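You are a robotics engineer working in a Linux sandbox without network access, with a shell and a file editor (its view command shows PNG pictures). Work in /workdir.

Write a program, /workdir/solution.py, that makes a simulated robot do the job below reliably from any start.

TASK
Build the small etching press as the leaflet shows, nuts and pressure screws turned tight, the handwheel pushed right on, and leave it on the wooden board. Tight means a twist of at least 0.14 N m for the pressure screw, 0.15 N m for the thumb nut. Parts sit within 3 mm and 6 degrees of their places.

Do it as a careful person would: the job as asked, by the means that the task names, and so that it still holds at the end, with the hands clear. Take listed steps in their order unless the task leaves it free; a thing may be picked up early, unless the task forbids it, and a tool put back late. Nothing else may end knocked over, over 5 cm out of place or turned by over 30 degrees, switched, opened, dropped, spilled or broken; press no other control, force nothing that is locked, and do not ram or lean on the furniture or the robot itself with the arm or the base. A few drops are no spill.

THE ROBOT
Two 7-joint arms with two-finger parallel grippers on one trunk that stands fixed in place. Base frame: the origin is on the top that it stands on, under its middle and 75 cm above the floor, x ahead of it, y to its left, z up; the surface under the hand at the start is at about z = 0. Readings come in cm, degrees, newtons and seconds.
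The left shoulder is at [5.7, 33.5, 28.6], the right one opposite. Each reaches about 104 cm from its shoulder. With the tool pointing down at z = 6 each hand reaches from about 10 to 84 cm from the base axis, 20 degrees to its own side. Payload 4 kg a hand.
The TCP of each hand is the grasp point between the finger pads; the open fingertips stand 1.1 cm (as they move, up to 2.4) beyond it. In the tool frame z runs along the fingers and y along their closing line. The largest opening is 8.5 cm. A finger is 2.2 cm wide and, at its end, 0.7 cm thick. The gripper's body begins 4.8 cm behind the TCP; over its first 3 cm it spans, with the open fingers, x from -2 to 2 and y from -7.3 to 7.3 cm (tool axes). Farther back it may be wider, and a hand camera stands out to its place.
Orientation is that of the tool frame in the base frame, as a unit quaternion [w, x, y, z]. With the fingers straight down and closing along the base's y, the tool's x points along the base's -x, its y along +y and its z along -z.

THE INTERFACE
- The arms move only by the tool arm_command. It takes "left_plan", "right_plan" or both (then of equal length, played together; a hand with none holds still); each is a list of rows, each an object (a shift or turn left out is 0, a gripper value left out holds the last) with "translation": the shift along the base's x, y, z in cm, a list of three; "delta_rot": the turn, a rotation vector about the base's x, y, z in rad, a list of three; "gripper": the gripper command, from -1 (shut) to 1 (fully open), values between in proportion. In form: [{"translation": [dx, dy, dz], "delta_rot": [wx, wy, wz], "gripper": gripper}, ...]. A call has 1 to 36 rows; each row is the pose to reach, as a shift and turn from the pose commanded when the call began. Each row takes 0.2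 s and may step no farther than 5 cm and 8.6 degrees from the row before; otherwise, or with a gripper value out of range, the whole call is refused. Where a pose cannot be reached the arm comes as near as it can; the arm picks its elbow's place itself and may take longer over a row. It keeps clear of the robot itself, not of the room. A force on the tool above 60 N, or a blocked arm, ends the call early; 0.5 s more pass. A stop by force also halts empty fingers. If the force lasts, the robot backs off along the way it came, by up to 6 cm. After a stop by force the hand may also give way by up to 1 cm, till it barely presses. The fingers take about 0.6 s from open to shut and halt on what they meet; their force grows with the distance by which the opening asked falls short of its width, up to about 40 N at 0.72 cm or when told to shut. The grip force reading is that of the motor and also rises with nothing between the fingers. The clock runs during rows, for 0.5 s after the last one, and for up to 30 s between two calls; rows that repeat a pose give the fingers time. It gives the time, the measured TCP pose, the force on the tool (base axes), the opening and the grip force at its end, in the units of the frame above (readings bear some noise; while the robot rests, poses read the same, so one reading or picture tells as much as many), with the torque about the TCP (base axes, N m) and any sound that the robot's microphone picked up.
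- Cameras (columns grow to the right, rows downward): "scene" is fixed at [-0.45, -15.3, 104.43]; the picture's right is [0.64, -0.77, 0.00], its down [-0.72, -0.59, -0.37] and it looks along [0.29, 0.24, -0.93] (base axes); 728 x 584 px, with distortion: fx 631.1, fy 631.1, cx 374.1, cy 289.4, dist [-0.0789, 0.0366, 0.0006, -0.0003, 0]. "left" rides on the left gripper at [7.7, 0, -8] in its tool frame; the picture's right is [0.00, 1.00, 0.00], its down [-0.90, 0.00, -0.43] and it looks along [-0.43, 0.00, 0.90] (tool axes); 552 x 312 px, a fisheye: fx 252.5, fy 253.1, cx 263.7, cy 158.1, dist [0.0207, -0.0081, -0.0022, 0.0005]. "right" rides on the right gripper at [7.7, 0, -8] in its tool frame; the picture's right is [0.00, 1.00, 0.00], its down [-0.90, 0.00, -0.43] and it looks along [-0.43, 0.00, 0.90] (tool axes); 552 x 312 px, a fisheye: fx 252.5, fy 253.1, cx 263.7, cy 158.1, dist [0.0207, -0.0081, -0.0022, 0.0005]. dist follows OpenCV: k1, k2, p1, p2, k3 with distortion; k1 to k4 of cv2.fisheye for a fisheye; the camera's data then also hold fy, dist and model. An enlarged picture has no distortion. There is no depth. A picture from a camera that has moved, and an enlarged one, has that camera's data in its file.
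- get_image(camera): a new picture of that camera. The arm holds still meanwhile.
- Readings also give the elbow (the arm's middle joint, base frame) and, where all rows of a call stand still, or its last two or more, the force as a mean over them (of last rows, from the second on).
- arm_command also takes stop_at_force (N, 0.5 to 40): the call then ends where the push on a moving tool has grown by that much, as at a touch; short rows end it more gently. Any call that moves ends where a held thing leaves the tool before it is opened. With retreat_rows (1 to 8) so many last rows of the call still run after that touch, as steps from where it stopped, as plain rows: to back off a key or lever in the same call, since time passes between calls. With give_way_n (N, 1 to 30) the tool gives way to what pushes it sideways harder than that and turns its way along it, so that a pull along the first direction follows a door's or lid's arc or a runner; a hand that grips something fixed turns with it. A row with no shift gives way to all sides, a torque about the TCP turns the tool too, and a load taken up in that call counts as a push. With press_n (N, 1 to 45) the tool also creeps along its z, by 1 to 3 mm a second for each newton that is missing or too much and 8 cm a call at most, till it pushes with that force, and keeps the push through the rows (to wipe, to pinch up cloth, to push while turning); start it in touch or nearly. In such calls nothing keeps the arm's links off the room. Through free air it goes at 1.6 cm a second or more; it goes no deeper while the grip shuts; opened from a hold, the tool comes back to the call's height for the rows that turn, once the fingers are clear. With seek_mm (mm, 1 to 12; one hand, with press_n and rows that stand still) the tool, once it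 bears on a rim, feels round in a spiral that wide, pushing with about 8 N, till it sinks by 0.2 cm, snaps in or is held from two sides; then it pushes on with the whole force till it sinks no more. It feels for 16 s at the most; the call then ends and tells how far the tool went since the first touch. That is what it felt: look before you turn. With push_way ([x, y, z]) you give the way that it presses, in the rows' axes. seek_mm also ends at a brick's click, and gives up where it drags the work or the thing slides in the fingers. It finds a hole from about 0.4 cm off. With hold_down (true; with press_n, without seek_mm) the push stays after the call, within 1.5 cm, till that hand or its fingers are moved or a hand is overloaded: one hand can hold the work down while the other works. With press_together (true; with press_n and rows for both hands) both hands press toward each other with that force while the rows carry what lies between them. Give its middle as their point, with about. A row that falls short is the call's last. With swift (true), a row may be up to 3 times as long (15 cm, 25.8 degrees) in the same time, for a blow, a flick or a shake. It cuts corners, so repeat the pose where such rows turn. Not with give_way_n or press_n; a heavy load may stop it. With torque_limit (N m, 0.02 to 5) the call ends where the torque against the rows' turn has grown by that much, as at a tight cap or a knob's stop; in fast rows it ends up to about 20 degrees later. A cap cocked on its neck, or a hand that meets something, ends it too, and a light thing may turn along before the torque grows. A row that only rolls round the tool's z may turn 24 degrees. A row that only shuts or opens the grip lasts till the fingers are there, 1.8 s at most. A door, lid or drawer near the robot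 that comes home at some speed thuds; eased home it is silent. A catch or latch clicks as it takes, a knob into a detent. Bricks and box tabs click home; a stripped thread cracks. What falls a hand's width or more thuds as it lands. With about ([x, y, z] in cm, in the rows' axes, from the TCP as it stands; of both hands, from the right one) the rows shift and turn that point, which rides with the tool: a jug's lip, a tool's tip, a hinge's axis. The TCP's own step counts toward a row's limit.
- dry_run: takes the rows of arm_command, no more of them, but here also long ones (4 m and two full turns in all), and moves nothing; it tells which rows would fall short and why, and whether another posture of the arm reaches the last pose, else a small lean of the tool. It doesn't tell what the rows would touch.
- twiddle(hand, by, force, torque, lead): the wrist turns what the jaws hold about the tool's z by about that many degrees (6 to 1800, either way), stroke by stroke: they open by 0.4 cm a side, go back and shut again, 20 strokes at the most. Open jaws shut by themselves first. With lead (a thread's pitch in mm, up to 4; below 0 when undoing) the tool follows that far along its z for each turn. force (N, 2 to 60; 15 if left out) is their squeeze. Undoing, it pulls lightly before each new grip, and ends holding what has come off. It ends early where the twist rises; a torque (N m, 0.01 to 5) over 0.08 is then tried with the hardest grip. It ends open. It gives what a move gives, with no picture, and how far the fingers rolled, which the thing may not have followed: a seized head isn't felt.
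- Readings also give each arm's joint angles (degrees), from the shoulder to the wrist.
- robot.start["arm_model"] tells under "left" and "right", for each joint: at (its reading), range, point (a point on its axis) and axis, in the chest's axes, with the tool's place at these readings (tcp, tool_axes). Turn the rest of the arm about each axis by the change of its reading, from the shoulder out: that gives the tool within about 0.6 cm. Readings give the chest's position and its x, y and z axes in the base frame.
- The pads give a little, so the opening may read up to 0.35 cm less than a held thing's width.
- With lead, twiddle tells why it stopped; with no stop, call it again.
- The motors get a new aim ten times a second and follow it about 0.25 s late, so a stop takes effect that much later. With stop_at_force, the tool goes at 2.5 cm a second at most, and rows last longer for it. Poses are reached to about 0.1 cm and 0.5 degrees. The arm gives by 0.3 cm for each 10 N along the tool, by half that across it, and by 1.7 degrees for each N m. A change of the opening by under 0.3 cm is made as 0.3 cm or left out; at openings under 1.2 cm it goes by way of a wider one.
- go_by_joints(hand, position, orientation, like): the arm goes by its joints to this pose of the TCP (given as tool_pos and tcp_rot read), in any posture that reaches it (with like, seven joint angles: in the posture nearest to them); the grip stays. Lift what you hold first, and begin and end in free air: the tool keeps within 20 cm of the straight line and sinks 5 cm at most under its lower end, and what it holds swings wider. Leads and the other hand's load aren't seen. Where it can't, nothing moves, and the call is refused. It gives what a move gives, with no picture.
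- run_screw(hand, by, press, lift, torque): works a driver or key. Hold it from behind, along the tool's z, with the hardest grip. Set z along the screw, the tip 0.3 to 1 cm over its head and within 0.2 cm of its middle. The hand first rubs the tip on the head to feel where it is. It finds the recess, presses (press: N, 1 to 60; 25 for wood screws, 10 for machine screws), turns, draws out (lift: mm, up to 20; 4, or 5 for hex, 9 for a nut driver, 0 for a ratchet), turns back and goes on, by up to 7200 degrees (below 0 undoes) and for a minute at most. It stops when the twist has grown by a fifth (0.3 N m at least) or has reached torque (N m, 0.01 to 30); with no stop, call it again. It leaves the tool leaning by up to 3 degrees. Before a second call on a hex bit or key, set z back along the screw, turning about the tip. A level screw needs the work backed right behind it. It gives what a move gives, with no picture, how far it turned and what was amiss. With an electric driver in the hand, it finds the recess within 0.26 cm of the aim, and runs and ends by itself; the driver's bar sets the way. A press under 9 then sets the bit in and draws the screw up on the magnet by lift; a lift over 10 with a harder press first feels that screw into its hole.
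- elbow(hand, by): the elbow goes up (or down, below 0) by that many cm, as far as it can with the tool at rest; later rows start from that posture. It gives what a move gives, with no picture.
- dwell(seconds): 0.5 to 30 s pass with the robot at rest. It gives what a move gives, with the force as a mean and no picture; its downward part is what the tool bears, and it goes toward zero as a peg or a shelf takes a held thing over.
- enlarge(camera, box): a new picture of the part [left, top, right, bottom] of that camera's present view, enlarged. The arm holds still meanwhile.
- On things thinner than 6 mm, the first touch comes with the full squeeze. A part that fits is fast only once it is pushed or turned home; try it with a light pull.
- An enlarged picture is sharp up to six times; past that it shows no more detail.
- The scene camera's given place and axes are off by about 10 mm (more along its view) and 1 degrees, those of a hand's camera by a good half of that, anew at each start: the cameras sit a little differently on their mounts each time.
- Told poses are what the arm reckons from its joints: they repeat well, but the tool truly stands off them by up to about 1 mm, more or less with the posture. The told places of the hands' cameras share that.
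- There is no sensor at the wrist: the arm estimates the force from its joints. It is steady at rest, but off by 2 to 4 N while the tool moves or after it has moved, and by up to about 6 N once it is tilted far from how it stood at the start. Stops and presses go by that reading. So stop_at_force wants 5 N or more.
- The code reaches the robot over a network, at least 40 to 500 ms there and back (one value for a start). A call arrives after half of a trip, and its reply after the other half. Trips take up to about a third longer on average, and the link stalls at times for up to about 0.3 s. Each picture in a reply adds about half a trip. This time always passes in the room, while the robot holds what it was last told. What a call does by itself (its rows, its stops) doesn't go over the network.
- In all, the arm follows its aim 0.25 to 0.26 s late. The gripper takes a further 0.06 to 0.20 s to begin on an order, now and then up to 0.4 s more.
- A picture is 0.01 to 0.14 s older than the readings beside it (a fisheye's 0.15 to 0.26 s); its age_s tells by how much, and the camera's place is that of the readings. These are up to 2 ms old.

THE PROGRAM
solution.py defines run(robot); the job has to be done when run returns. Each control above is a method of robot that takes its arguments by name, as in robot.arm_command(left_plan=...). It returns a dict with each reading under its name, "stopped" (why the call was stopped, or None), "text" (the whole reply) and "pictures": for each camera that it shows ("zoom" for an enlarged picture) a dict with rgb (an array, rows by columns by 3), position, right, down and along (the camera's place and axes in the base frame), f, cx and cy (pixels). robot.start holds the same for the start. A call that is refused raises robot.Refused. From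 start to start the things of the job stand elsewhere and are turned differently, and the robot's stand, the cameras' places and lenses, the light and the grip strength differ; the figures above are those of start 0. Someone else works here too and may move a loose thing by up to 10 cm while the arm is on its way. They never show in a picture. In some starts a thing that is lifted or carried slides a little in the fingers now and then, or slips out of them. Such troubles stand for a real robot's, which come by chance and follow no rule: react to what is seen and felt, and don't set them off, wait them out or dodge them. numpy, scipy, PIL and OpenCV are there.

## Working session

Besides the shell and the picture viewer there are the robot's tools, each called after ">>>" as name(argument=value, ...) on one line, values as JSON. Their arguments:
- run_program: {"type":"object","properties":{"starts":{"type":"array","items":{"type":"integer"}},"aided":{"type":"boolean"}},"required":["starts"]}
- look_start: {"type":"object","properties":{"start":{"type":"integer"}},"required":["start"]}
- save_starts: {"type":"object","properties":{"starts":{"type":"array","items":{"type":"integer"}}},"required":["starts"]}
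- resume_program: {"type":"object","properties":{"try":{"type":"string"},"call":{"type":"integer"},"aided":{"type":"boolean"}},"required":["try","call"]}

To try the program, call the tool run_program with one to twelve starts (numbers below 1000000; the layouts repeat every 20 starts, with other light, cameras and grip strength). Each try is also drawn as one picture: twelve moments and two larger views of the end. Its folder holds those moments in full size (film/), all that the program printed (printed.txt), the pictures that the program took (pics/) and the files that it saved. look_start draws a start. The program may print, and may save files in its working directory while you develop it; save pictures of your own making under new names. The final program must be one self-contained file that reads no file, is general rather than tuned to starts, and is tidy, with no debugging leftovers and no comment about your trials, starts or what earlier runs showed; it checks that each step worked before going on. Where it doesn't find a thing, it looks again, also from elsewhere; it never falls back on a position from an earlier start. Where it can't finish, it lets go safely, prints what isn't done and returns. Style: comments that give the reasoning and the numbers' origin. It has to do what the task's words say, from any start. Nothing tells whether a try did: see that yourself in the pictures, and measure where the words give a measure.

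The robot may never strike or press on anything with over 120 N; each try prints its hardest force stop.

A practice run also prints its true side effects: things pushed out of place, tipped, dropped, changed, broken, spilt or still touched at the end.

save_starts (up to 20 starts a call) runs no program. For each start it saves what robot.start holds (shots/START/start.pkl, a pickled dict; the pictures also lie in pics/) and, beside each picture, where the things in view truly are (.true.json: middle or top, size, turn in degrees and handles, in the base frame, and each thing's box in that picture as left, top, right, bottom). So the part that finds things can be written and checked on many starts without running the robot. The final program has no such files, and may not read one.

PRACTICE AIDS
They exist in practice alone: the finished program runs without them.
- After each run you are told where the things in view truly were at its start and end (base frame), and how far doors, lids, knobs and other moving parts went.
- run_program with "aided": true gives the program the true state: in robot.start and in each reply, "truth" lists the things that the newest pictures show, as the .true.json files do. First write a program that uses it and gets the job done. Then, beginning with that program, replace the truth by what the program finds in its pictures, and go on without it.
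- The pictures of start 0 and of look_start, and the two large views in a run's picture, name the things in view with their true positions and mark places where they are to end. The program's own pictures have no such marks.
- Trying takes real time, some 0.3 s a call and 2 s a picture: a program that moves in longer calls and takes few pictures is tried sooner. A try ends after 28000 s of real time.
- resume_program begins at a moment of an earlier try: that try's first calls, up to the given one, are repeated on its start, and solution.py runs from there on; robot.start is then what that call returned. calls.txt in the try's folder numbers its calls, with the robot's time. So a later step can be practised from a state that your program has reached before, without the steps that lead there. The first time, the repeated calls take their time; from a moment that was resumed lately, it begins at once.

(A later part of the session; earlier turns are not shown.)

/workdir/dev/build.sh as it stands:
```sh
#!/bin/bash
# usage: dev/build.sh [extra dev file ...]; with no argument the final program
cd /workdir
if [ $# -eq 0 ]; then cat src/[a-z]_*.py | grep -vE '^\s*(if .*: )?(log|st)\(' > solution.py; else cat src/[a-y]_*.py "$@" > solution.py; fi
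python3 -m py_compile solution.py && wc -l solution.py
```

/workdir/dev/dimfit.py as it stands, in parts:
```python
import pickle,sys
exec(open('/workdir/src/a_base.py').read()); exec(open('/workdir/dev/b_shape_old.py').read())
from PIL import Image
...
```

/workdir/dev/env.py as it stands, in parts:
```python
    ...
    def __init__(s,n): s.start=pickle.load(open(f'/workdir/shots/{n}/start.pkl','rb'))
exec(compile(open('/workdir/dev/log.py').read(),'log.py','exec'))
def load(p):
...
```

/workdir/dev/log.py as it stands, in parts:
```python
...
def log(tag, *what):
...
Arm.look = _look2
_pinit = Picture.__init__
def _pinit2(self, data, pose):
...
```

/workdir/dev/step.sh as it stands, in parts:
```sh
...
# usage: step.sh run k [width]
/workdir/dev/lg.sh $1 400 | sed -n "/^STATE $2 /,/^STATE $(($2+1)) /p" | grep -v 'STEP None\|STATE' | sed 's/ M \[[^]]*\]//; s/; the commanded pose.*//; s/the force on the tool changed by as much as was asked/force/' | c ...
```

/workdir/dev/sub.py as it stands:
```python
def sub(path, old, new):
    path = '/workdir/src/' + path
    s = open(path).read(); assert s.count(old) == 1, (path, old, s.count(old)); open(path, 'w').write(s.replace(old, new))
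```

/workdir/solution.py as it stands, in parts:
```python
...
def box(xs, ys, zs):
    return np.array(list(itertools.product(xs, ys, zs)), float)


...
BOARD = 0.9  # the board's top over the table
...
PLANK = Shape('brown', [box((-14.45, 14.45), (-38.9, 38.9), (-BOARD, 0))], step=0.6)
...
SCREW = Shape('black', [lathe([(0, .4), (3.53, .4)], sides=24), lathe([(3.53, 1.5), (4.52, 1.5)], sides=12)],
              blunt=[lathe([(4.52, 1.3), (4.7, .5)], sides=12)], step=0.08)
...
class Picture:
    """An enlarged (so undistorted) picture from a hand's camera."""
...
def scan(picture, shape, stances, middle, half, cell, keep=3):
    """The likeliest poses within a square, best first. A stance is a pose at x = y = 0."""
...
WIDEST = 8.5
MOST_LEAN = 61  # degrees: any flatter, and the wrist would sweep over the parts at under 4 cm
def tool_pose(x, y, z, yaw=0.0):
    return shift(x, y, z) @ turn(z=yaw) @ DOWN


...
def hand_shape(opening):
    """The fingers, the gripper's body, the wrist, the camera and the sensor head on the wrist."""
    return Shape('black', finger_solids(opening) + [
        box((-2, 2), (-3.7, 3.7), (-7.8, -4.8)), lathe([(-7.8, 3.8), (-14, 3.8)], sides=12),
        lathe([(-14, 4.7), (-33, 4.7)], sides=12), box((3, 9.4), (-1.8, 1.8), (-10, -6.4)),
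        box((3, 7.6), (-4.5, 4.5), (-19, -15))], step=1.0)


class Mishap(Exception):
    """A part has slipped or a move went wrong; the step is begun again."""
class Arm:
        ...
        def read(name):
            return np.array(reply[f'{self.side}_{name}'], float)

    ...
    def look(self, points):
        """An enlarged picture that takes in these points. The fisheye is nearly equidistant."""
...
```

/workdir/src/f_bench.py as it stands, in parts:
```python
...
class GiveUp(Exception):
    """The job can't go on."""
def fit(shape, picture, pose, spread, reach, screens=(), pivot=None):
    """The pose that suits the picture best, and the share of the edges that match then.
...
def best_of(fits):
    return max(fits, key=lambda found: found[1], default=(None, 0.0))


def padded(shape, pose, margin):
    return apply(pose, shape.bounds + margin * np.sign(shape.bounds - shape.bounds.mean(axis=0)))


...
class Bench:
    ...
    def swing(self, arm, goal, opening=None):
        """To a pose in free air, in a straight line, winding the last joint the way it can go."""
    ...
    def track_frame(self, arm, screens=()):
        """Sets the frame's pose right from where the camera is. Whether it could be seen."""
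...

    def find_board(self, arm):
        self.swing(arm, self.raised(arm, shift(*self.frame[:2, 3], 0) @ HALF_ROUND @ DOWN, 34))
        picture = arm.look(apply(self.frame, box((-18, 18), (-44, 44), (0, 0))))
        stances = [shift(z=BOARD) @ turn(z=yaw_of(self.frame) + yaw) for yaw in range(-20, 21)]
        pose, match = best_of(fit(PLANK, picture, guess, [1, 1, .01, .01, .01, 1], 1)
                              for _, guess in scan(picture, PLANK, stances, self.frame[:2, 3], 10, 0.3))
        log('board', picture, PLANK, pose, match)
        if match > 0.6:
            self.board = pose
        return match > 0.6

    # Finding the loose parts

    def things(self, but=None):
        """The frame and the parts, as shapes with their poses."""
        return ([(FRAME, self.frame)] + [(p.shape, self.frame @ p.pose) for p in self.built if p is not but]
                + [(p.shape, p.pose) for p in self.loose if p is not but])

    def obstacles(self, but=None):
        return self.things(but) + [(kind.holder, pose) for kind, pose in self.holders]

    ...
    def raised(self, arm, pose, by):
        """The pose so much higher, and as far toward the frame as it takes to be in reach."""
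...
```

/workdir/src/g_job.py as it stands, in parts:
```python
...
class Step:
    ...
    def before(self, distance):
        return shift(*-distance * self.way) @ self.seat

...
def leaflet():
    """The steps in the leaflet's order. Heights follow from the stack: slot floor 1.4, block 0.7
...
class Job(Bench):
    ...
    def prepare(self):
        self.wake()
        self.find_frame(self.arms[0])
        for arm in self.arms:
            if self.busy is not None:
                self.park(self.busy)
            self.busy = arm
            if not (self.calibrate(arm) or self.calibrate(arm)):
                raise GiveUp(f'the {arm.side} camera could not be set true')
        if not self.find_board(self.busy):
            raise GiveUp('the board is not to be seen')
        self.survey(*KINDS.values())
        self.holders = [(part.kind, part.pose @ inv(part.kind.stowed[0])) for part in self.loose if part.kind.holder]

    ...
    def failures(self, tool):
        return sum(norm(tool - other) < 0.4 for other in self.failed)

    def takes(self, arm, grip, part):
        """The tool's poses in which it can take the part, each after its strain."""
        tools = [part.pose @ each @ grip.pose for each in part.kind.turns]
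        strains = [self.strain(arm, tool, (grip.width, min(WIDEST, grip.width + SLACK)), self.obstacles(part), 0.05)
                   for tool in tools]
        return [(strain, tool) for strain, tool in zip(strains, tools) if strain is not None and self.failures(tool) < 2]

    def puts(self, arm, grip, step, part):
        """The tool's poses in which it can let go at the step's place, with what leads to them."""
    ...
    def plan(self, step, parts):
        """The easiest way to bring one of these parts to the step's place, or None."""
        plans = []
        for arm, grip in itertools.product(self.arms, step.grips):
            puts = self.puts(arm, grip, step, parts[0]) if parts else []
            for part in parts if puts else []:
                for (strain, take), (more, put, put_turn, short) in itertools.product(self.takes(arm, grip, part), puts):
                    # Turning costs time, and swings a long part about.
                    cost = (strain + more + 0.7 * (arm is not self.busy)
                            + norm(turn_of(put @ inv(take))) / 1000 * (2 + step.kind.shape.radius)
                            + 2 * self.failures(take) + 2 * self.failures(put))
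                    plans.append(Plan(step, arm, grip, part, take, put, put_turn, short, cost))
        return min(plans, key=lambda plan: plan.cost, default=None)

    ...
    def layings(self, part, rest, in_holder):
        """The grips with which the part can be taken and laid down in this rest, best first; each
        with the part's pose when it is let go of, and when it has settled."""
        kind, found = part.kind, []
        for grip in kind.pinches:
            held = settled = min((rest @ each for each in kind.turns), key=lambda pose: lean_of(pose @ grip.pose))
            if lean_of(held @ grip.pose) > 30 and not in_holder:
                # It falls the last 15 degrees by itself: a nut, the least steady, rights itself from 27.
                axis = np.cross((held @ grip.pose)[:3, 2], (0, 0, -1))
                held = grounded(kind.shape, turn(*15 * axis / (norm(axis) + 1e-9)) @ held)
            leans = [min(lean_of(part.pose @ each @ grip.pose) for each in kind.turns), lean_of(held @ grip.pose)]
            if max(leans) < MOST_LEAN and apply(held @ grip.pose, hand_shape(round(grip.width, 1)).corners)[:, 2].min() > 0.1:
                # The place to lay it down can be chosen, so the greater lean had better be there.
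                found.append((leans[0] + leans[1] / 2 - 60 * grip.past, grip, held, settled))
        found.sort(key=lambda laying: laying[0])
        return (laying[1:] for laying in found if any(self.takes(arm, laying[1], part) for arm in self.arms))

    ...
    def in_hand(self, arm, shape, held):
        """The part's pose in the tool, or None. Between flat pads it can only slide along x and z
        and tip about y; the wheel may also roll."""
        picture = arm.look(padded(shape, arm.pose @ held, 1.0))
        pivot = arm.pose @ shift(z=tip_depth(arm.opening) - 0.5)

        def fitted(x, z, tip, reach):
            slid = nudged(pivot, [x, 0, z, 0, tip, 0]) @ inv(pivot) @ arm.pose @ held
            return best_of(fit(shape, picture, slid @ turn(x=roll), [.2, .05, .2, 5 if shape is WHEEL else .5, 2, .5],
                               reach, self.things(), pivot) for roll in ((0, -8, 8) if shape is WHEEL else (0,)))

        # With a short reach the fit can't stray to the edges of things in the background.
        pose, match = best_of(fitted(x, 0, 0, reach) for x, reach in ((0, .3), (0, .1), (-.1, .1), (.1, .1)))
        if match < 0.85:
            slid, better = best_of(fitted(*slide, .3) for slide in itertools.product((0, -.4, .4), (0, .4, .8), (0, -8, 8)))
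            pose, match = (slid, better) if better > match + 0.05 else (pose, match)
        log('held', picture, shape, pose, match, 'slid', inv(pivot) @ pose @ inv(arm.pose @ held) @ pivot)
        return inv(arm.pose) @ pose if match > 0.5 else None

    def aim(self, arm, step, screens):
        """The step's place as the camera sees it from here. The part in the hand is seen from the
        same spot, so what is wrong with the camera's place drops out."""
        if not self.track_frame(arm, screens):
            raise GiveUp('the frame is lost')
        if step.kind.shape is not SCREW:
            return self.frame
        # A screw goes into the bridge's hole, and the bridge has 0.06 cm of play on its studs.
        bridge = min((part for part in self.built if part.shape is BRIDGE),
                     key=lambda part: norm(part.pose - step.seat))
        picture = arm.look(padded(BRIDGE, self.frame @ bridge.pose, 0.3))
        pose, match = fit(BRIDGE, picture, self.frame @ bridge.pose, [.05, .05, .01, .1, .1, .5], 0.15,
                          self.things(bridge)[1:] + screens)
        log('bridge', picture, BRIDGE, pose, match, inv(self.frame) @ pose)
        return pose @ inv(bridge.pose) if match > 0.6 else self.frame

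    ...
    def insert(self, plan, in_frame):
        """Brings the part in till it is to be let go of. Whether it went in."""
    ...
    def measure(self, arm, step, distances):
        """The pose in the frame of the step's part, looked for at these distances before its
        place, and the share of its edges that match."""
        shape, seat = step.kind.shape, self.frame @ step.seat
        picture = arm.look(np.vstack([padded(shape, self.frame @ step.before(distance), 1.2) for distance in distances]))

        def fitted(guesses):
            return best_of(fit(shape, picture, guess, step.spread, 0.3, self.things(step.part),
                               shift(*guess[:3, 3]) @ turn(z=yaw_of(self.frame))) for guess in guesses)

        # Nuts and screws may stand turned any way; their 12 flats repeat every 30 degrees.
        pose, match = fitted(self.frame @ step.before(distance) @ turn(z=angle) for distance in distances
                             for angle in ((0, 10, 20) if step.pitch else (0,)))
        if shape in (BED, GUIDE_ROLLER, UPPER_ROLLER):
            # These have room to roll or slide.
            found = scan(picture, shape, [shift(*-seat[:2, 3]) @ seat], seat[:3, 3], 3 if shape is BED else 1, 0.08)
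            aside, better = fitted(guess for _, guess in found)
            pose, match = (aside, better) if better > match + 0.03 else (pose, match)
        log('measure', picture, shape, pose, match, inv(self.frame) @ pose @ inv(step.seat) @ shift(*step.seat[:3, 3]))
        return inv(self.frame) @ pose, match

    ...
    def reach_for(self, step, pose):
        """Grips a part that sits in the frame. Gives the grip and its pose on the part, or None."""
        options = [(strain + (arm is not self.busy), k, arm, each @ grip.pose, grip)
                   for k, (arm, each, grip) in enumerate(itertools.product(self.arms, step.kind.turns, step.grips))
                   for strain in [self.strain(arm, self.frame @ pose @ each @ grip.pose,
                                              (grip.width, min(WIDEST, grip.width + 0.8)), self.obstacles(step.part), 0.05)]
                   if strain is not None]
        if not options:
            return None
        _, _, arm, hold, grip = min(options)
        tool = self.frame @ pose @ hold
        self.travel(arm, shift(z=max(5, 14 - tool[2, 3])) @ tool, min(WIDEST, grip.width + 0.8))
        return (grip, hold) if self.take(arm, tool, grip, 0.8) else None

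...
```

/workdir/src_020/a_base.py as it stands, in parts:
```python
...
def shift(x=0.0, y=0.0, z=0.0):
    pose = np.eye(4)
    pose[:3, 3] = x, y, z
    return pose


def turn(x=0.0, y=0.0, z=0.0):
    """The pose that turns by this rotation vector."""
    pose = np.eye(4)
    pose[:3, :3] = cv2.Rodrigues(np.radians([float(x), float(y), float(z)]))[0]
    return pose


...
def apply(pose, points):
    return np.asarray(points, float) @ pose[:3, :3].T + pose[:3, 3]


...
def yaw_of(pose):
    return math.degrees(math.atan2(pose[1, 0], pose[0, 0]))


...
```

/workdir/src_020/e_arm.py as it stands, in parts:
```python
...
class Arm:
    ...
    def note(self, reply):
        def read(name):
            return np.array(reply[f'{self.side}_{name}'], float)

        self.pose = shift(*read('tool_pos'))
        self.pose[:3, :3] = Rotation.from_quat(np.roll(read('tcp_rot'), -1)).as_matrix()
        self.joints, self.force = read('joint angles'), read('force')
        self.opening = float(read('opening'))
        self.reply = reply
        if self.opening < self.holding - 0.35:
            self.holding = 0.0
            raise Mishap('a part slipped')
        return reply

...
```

```bash
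cd /workdir; cat > /tmp/ed.py <<'E'
import sys; sys.path.insert(0, '/workdir/dev')
from sub import sub
sub('g_job.py', """        if not self.track_frame(arm, screens):
            raise GiveUp('the frame is lost')
        if step.kind.shape is not SCREW:
""", """        if not self.track_frame(arm, screens):
            # From higher up more of the board shows.
            self.swing(arm, self.raised(arm, arm.pose, 12))
            if not self.track_frame(arm):
                raise Mishap('the frame is not to be seen')
            return self.frame
        if step.kind.shape is not SCREW:
""")
sub('g_job.py', """        if not self.find_board(self.busy):
            raise GiveUp('the board is not to be seen')
""", """        self.find_board(self.busy)
""")
s = open('/workdir/src/f_bench.py').read()
a, b = s.index('    def find_board'), s.index('    # Finding the loose parts')
s = s[:a] + '''    def find_board(self, arm):
        stances = [shift(z=BOARD) @ turn(z=yaw_of(self.frame) + yaw) for yaw in range(-20, 21)]
        for height, yaw in ((34, 180), (40, 160), (28, 200)):
            self.swing(arm, self.raised(arm, tool_pose(*self.frame[:2, 3], 0, yaw), height))
            picture = arm.look(apply(self.frame, box((-18, 18), (-44, 44), (0, 0))))
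            pose, match = best_of(fit(PLANK, picture, guess, [1, 1, .01, .01, .01, 1], 1)
                                  for _, guess in scan(picture, PLANK, stances, self.frame[:2, 3], 10, 0.3))
            log('board', picture, PLANK, pose, match)
            if match > 0.6:
                self.board = pose
                return
        raise GiveUp('the board is not to be seen')

''' + s[b:]
open('/workdir/src/f_bench.py', 'w').write(s)

sub('g_job.py', """        return [(strain, tool) for strain, tool in zip(strains, tools) if strain is not None and self.failures(tool) < 2]
""", """        return [(strain, tool) for strain, tool in zip(strains, tools)
                if strain is not None and self.failures(tool) < 2]
""")
sub('g_job.py', """                for (strain, take), (more, put, put_turn, short) in itertools.product(self.takes(arm, grip, part), puts):
""", """                takes = self.takes(arm, grip, part)
                for (strain, take), (more, put, put_turn, short) in itertools.product(takes, puts):
""")
sub('g_job.py', """            if max(leans) < MOST_LEAN and apply(held @ grip.pose, hand_shape(round(grip.width, 1)).corners)[:, 2].min() > 0.1:
""", """            lowest = apply(held @ grip.pose, hand_shape(round(grip.width, 1)).corners)[:, 2].min()
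            if max(leans) < MOST_LEAN and lowest > 0.1:
""")
sub('g_job.py', """            slid, better = best_of(fitted(*slide, .3) for slide in itertools.product((0, -.4, .4), (0, .4, .8), (0, -8, 8)))
""", """            slides = itertools.product((0, -.4, .4), (0, .4, .8), (0, -8, 8))
            slid, better = best_of(fitted(*slide, .3) for slide in slides)
""")
sub('g_job.py', """        picture = arm.look(np.vstack([padded(shape, self.frame @ step.before(distance), 1.2) for distance in distances]))
""", """        places = [self.frame @ step.before(distance) for distance in distances]
        picture = arm.look(np.vstack([padded(shape, place, 1.2) for place in places]))
""")
sub('g_job.py', """        pose, match = fitted(self.frame @ step.before(distance) @ turn(z=angle) for distance in distances
                             for angle in ((0, 10, 20) if step.pitch else (0,)))
""", """        pose, match = fitted(place @ turn(z=angle) for place in places
                             for angle in ((0, 10, 20) if step.pitch else (0,)))
""")
sub('g_job.py', """        options = [(strain + (arm is not self.busy), k, arm, each @ grip.pose, grip)
                   for k, (arm, each, grip) in enumerate(itertools.product(self.arms, step.kind.turns, step.grips))
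                   for strain in [self.strain(arm, self.frame @ pose @ each @ grip.pose,
                                              (grip.width, min(WIDEST, grip.width + 0.8)), self.obstacles(step.part), 0.05)]
                   if strain is not None]
        if not options:
            return None
        _, _, arm, hold, grip = min(options)
""", """        options = []
        for arm, each, grip in itertools.product(self.arms, step.kind.turns, step.grips):
            strain = self.strain(arm, self.frame @ pose @ each @ grip.pose,
                                 (grip.width, min(WIDEST, grip.width + 0.8)), self.obstacles(step.part), 0.05)
            if strain is not None:
                options.append((strain + (arm is not self.busy), arm, each @ grip.pose, grip))
        if not options:
            return None
        _, arm, hold, grip = min(options, key=lambda option: option[0])
""")
sub('g_job.py', """        _, arm, hold, grip = min(options, key=lambda option: option[0])
        tool = self.frame @ pose @ hold""", """        _, arm, hold, grip = min(options, key=lambda option: option[0])
        tool = self.frame @ pose @ hold""")
s = open('/workdir/src/a_base.py').read()
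doc = '''"""Builds the small etching press on its board, in the order of the leaflet.

The hands' cameras do all the seeing. Each is first set true on the press frame; after that a part
is found and measured by laying the edges of its shape on a picture. Every step goes the same way:
plan a grip that suits both ends, take the part, measure it in the fingers together with the frame,
bring it in by feel, turn or push it home, and look whether it sits. A part that has slipped or
been moved is looked for again, and laid down afresh if it can't be gripped as it lies.
"""

'''
open('/workdir/src/a_base.py', 'w').write(doc + s)
E
python3 /tmp/ed.py; dev/build.sh; awk 'length>120{print FILENAME": "FNR": "length}' solution.py
python3 - <<'E'
import ast, re, collections
src = open('/workdir/solution.py').read(); tree = ast.parse(src)
names = collections.Counter(re.findall(r'[A-Za-z_][A-Za-z_0-9]*', src))
for n in ast.walk(tree):
    if isinstance(n, (ast.FunctionDef, ast.ClassDef)) and names[n.name] < 2: print('unused', n.name)
    if isinstance(n, ast.FunctionDef):
        st = {x.id for x in ast.walk(n) if isinstance(x, ast.Name) and isinstance(x.ctx, ast.Store)} | {a.arg for a in n.args.args}
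        ld = {x.id for x in ast.walk(n) if isinstance(x, ast.Name) and isinstance(x.ctx, ast.Load)}
        u = st - ld - {'_', 'self'}
        if u: print(n.name, 'unused', u)
at_s = {x.attr for x in ast.walk(tree) if isinstance(x, ast.Attribute) and isinstance(x.ctx, ast.Store)}
at_l = {x.attr for x in ast.walk(tree) if isinstance(x, ast.Attribute) and isinstance(x.ctx, ast.Load)}
print('attrs', at_s - at_l)
import builtins
g = {x.id for x in ast.walk(tree) if isinstance(x, ast.Name) and isinstance(x.ctx, ast.Store)} | {a.arg for a in ast.walk(tree) if isinstance(a, ast.arg)} | {n.name for n in ast.walk(tree) if isinstance(n, (ast.FunctionDef, ast.ClassDef))} | {h.name for h in ast.walk(tree) if isinstance(h, ast.ExceptHandler)}
print('undefined', {x.id for x in ast.walk(tree) if isinstance(x, ast.Name)} - g - set(dir(builtins)))
for n in tree.body:
    if isinstance(n, ast.Assign):
        for t in ast.walk(n.targets[0]):
            if isinstance(t, ast.Name) and names[t.id] < 2: print('unused const', t.id)
E
grep -n -B3 -A3 'finally' solution.py; grep -nE '^\s*$' solution.py | wc -l; tail -16 solution.py
```

```text
1701 solution.py
unused run
attrs {'force', 'reply'}
undefined {'math', 'contextlib', 'itertools', 'Rotation', 'least_squares', 'cv2', 'functools', 'np', 'ConvexHull'}
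1398-        helper.move(shift(*-0.25 * away) @ stop, step=0.15, stop_at_force=6)
1399-        try:
1400-            yield 38
1401:        finally:
1402-            helper.move(shift(*away) @ stop, step=0.5)
1403-            self.park(helper)
1404-
266
            with contextlib.suppress(Mishap, self.robot.Refused):
                self.put_back()
        for arm in self.arms:
            with contextlib.suppress(Mishap, self.robot.Refused):
                if arm.pose[2, 3] < TRAVEL and arm.opening < WIDEST - 0.8:
                    self.let_go(arm, arm.opening)
                self.park(arm)
def run(robot):
    job, steps = Job(robot), leaflet()
    try:
        job.build(steps)
        print('The press is built.')
    except (GiveUp, Mishap, robot.Refused) as reason:
        left = ', '.join(step.kind.name for step in steps[len(job.built):])
        print(f'Not done: {reason}. Still to put in: {left or "nothing"}.')
    job.withdraw()
```

```bash
cd /workdir; cat > /tmp/ed.py <<'E'
import sys; sys.path.insert(0, '/workdir/dev')
from sub import sub
sub('e_arm.py', """        self.joints, self.force = read('joint angles'), read('force')
        self.opening = float(read('opening'))
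        self.reply = reply
""", """        self.joints, self.opening = read('joint angles'), float(read('opening'))
""")
s = open('/workdir/src/z_run.py').read()
open('/workdir/src/z_run.py', 'w').write('\n\n' + s)
s = open('/workdir/dev/log.py').read()
s = s.replace("_pinit = Picture.__init__", """_anote = Arm.note
def _anote2(self, reply):
    self.reply, self.force = reply, np.array(reply[self.side + '_force']); return _anote(self, reply)
Arm.note = _anote2
_pinit = Picture.__init__""")
open('/workdir/dev/log.py', 'w').write(s)
E
python3 /tmp/ed.py; dev/build.sh; python3 - <<'E'
import re
L = open('/workdir/solution.py').read().split('\n')
for i, l in enumerate(L):
    if re.match(r'(def|class|@|# ---)', l) and i > 2 and not L[i-1].startswith(('@', '#')) and not (L[i-1] == '' and L[i-2] == '') and not L[i-2].startswith('# ---'):
        print(i + 1, l[:60])
    if l == '' and i > 2 and L[i-1] == '' and L[i-2] == '': print('3 blanks', i + 1)
E
grep -niE 'start [0-9]|trial|run [0-9]|debug|TODO|earlier run' solution.py; OMP_NUM_THREADS=1 python3 -c "
import time; t=time.time(); import solution; print('import', time.time()-t)"; ls dev/t_*.py; sed -n 1,30p dev/t_plan.py
```

```text
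1701 solution.py
import 2.220302104949951
dev/t_cal.py
dev/t_cal2.py
dev/t_detour.py
dev/t_held.py
dev/t_ident.py
dev/t_plan.py
dev/t_survey.py
exec(open('/workdir/dev/env.py').read())
os.chdir('/tmp')
def things(n):
    return json.load(open(f'/workdir/shots/{n}/pics/000_scene.true.json'))['things']
def truth_job(n):
    job = Job(FakeRobot(n)); load_state(job, '/tmp/state0.pkl')
    th = things(n)
    b = [t for t in th if t['name']=='wooden board']
    c = np.array(b[0]['top'][:2]) if b else np.array([32.8,-3.9])
    d = shift(*(c - (32.8, 11.1)), 0)
    job.frame = d @ job.frame; job.board = d @ job.board
    for p in job.loose: p.pose = d @ p.pose
    job.holders = [(k, d @ p) for k, p in job.holders]
    for name in ('thumb nut', 'bearing block'):
        mine = [p for p in job.loose if p.kind.name == name]
        true = [t for t in th if t['name'] == name]
        odd = [t for t in true if min(norm(p.pose[:2,3]-t['centre'][:2]) for p in mine) > 1]
        left = [p for p in mine if true and min(norm(p.pose[:2,3]-t['centre'][:2]) for t in true) > 1]
        left = [min(left, key=lambda p: norm(p.pose[:2,3]-c-(5.1,-13.6)))] if name=='thumb nut' else left
        for t, p in zip(odd, left):
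            p.pose = shift(*t['centre'][:2], p.pose[2,3]) @ turn(z=t['yaw']+90) @ (turn(y=180) if t['tilt']>90 else np.eye(4))
    return job
if __name__ == '__main__':
  for n in map(int, sys.argv[1:]):
    job = truth_job(n); out = []
    for s in leaflet():
        p = job.choose(s)
        if p is None: out.append('NONE:' + s.kind.name); job.built.append(s.part); continue
        out.append(p.arm.side[0] + ('' if p.step is s else '!DETOUR') + (f'{p.short:.1f}' if p.short != s.short else '') + (f'/{p.grip.lean}' if p.grip.lean else ''))
        job.loose.remove(p.part); job.built.append(s.part); job.busy = p.arm
```

```bash
cd /workdir; rm -rf src_022; cp -r src src_022; cp solution.py dev/final_022.py; md5sum solution.py
```

```text
ff367a749c0de895a4fef72aace35876  solution.py
```

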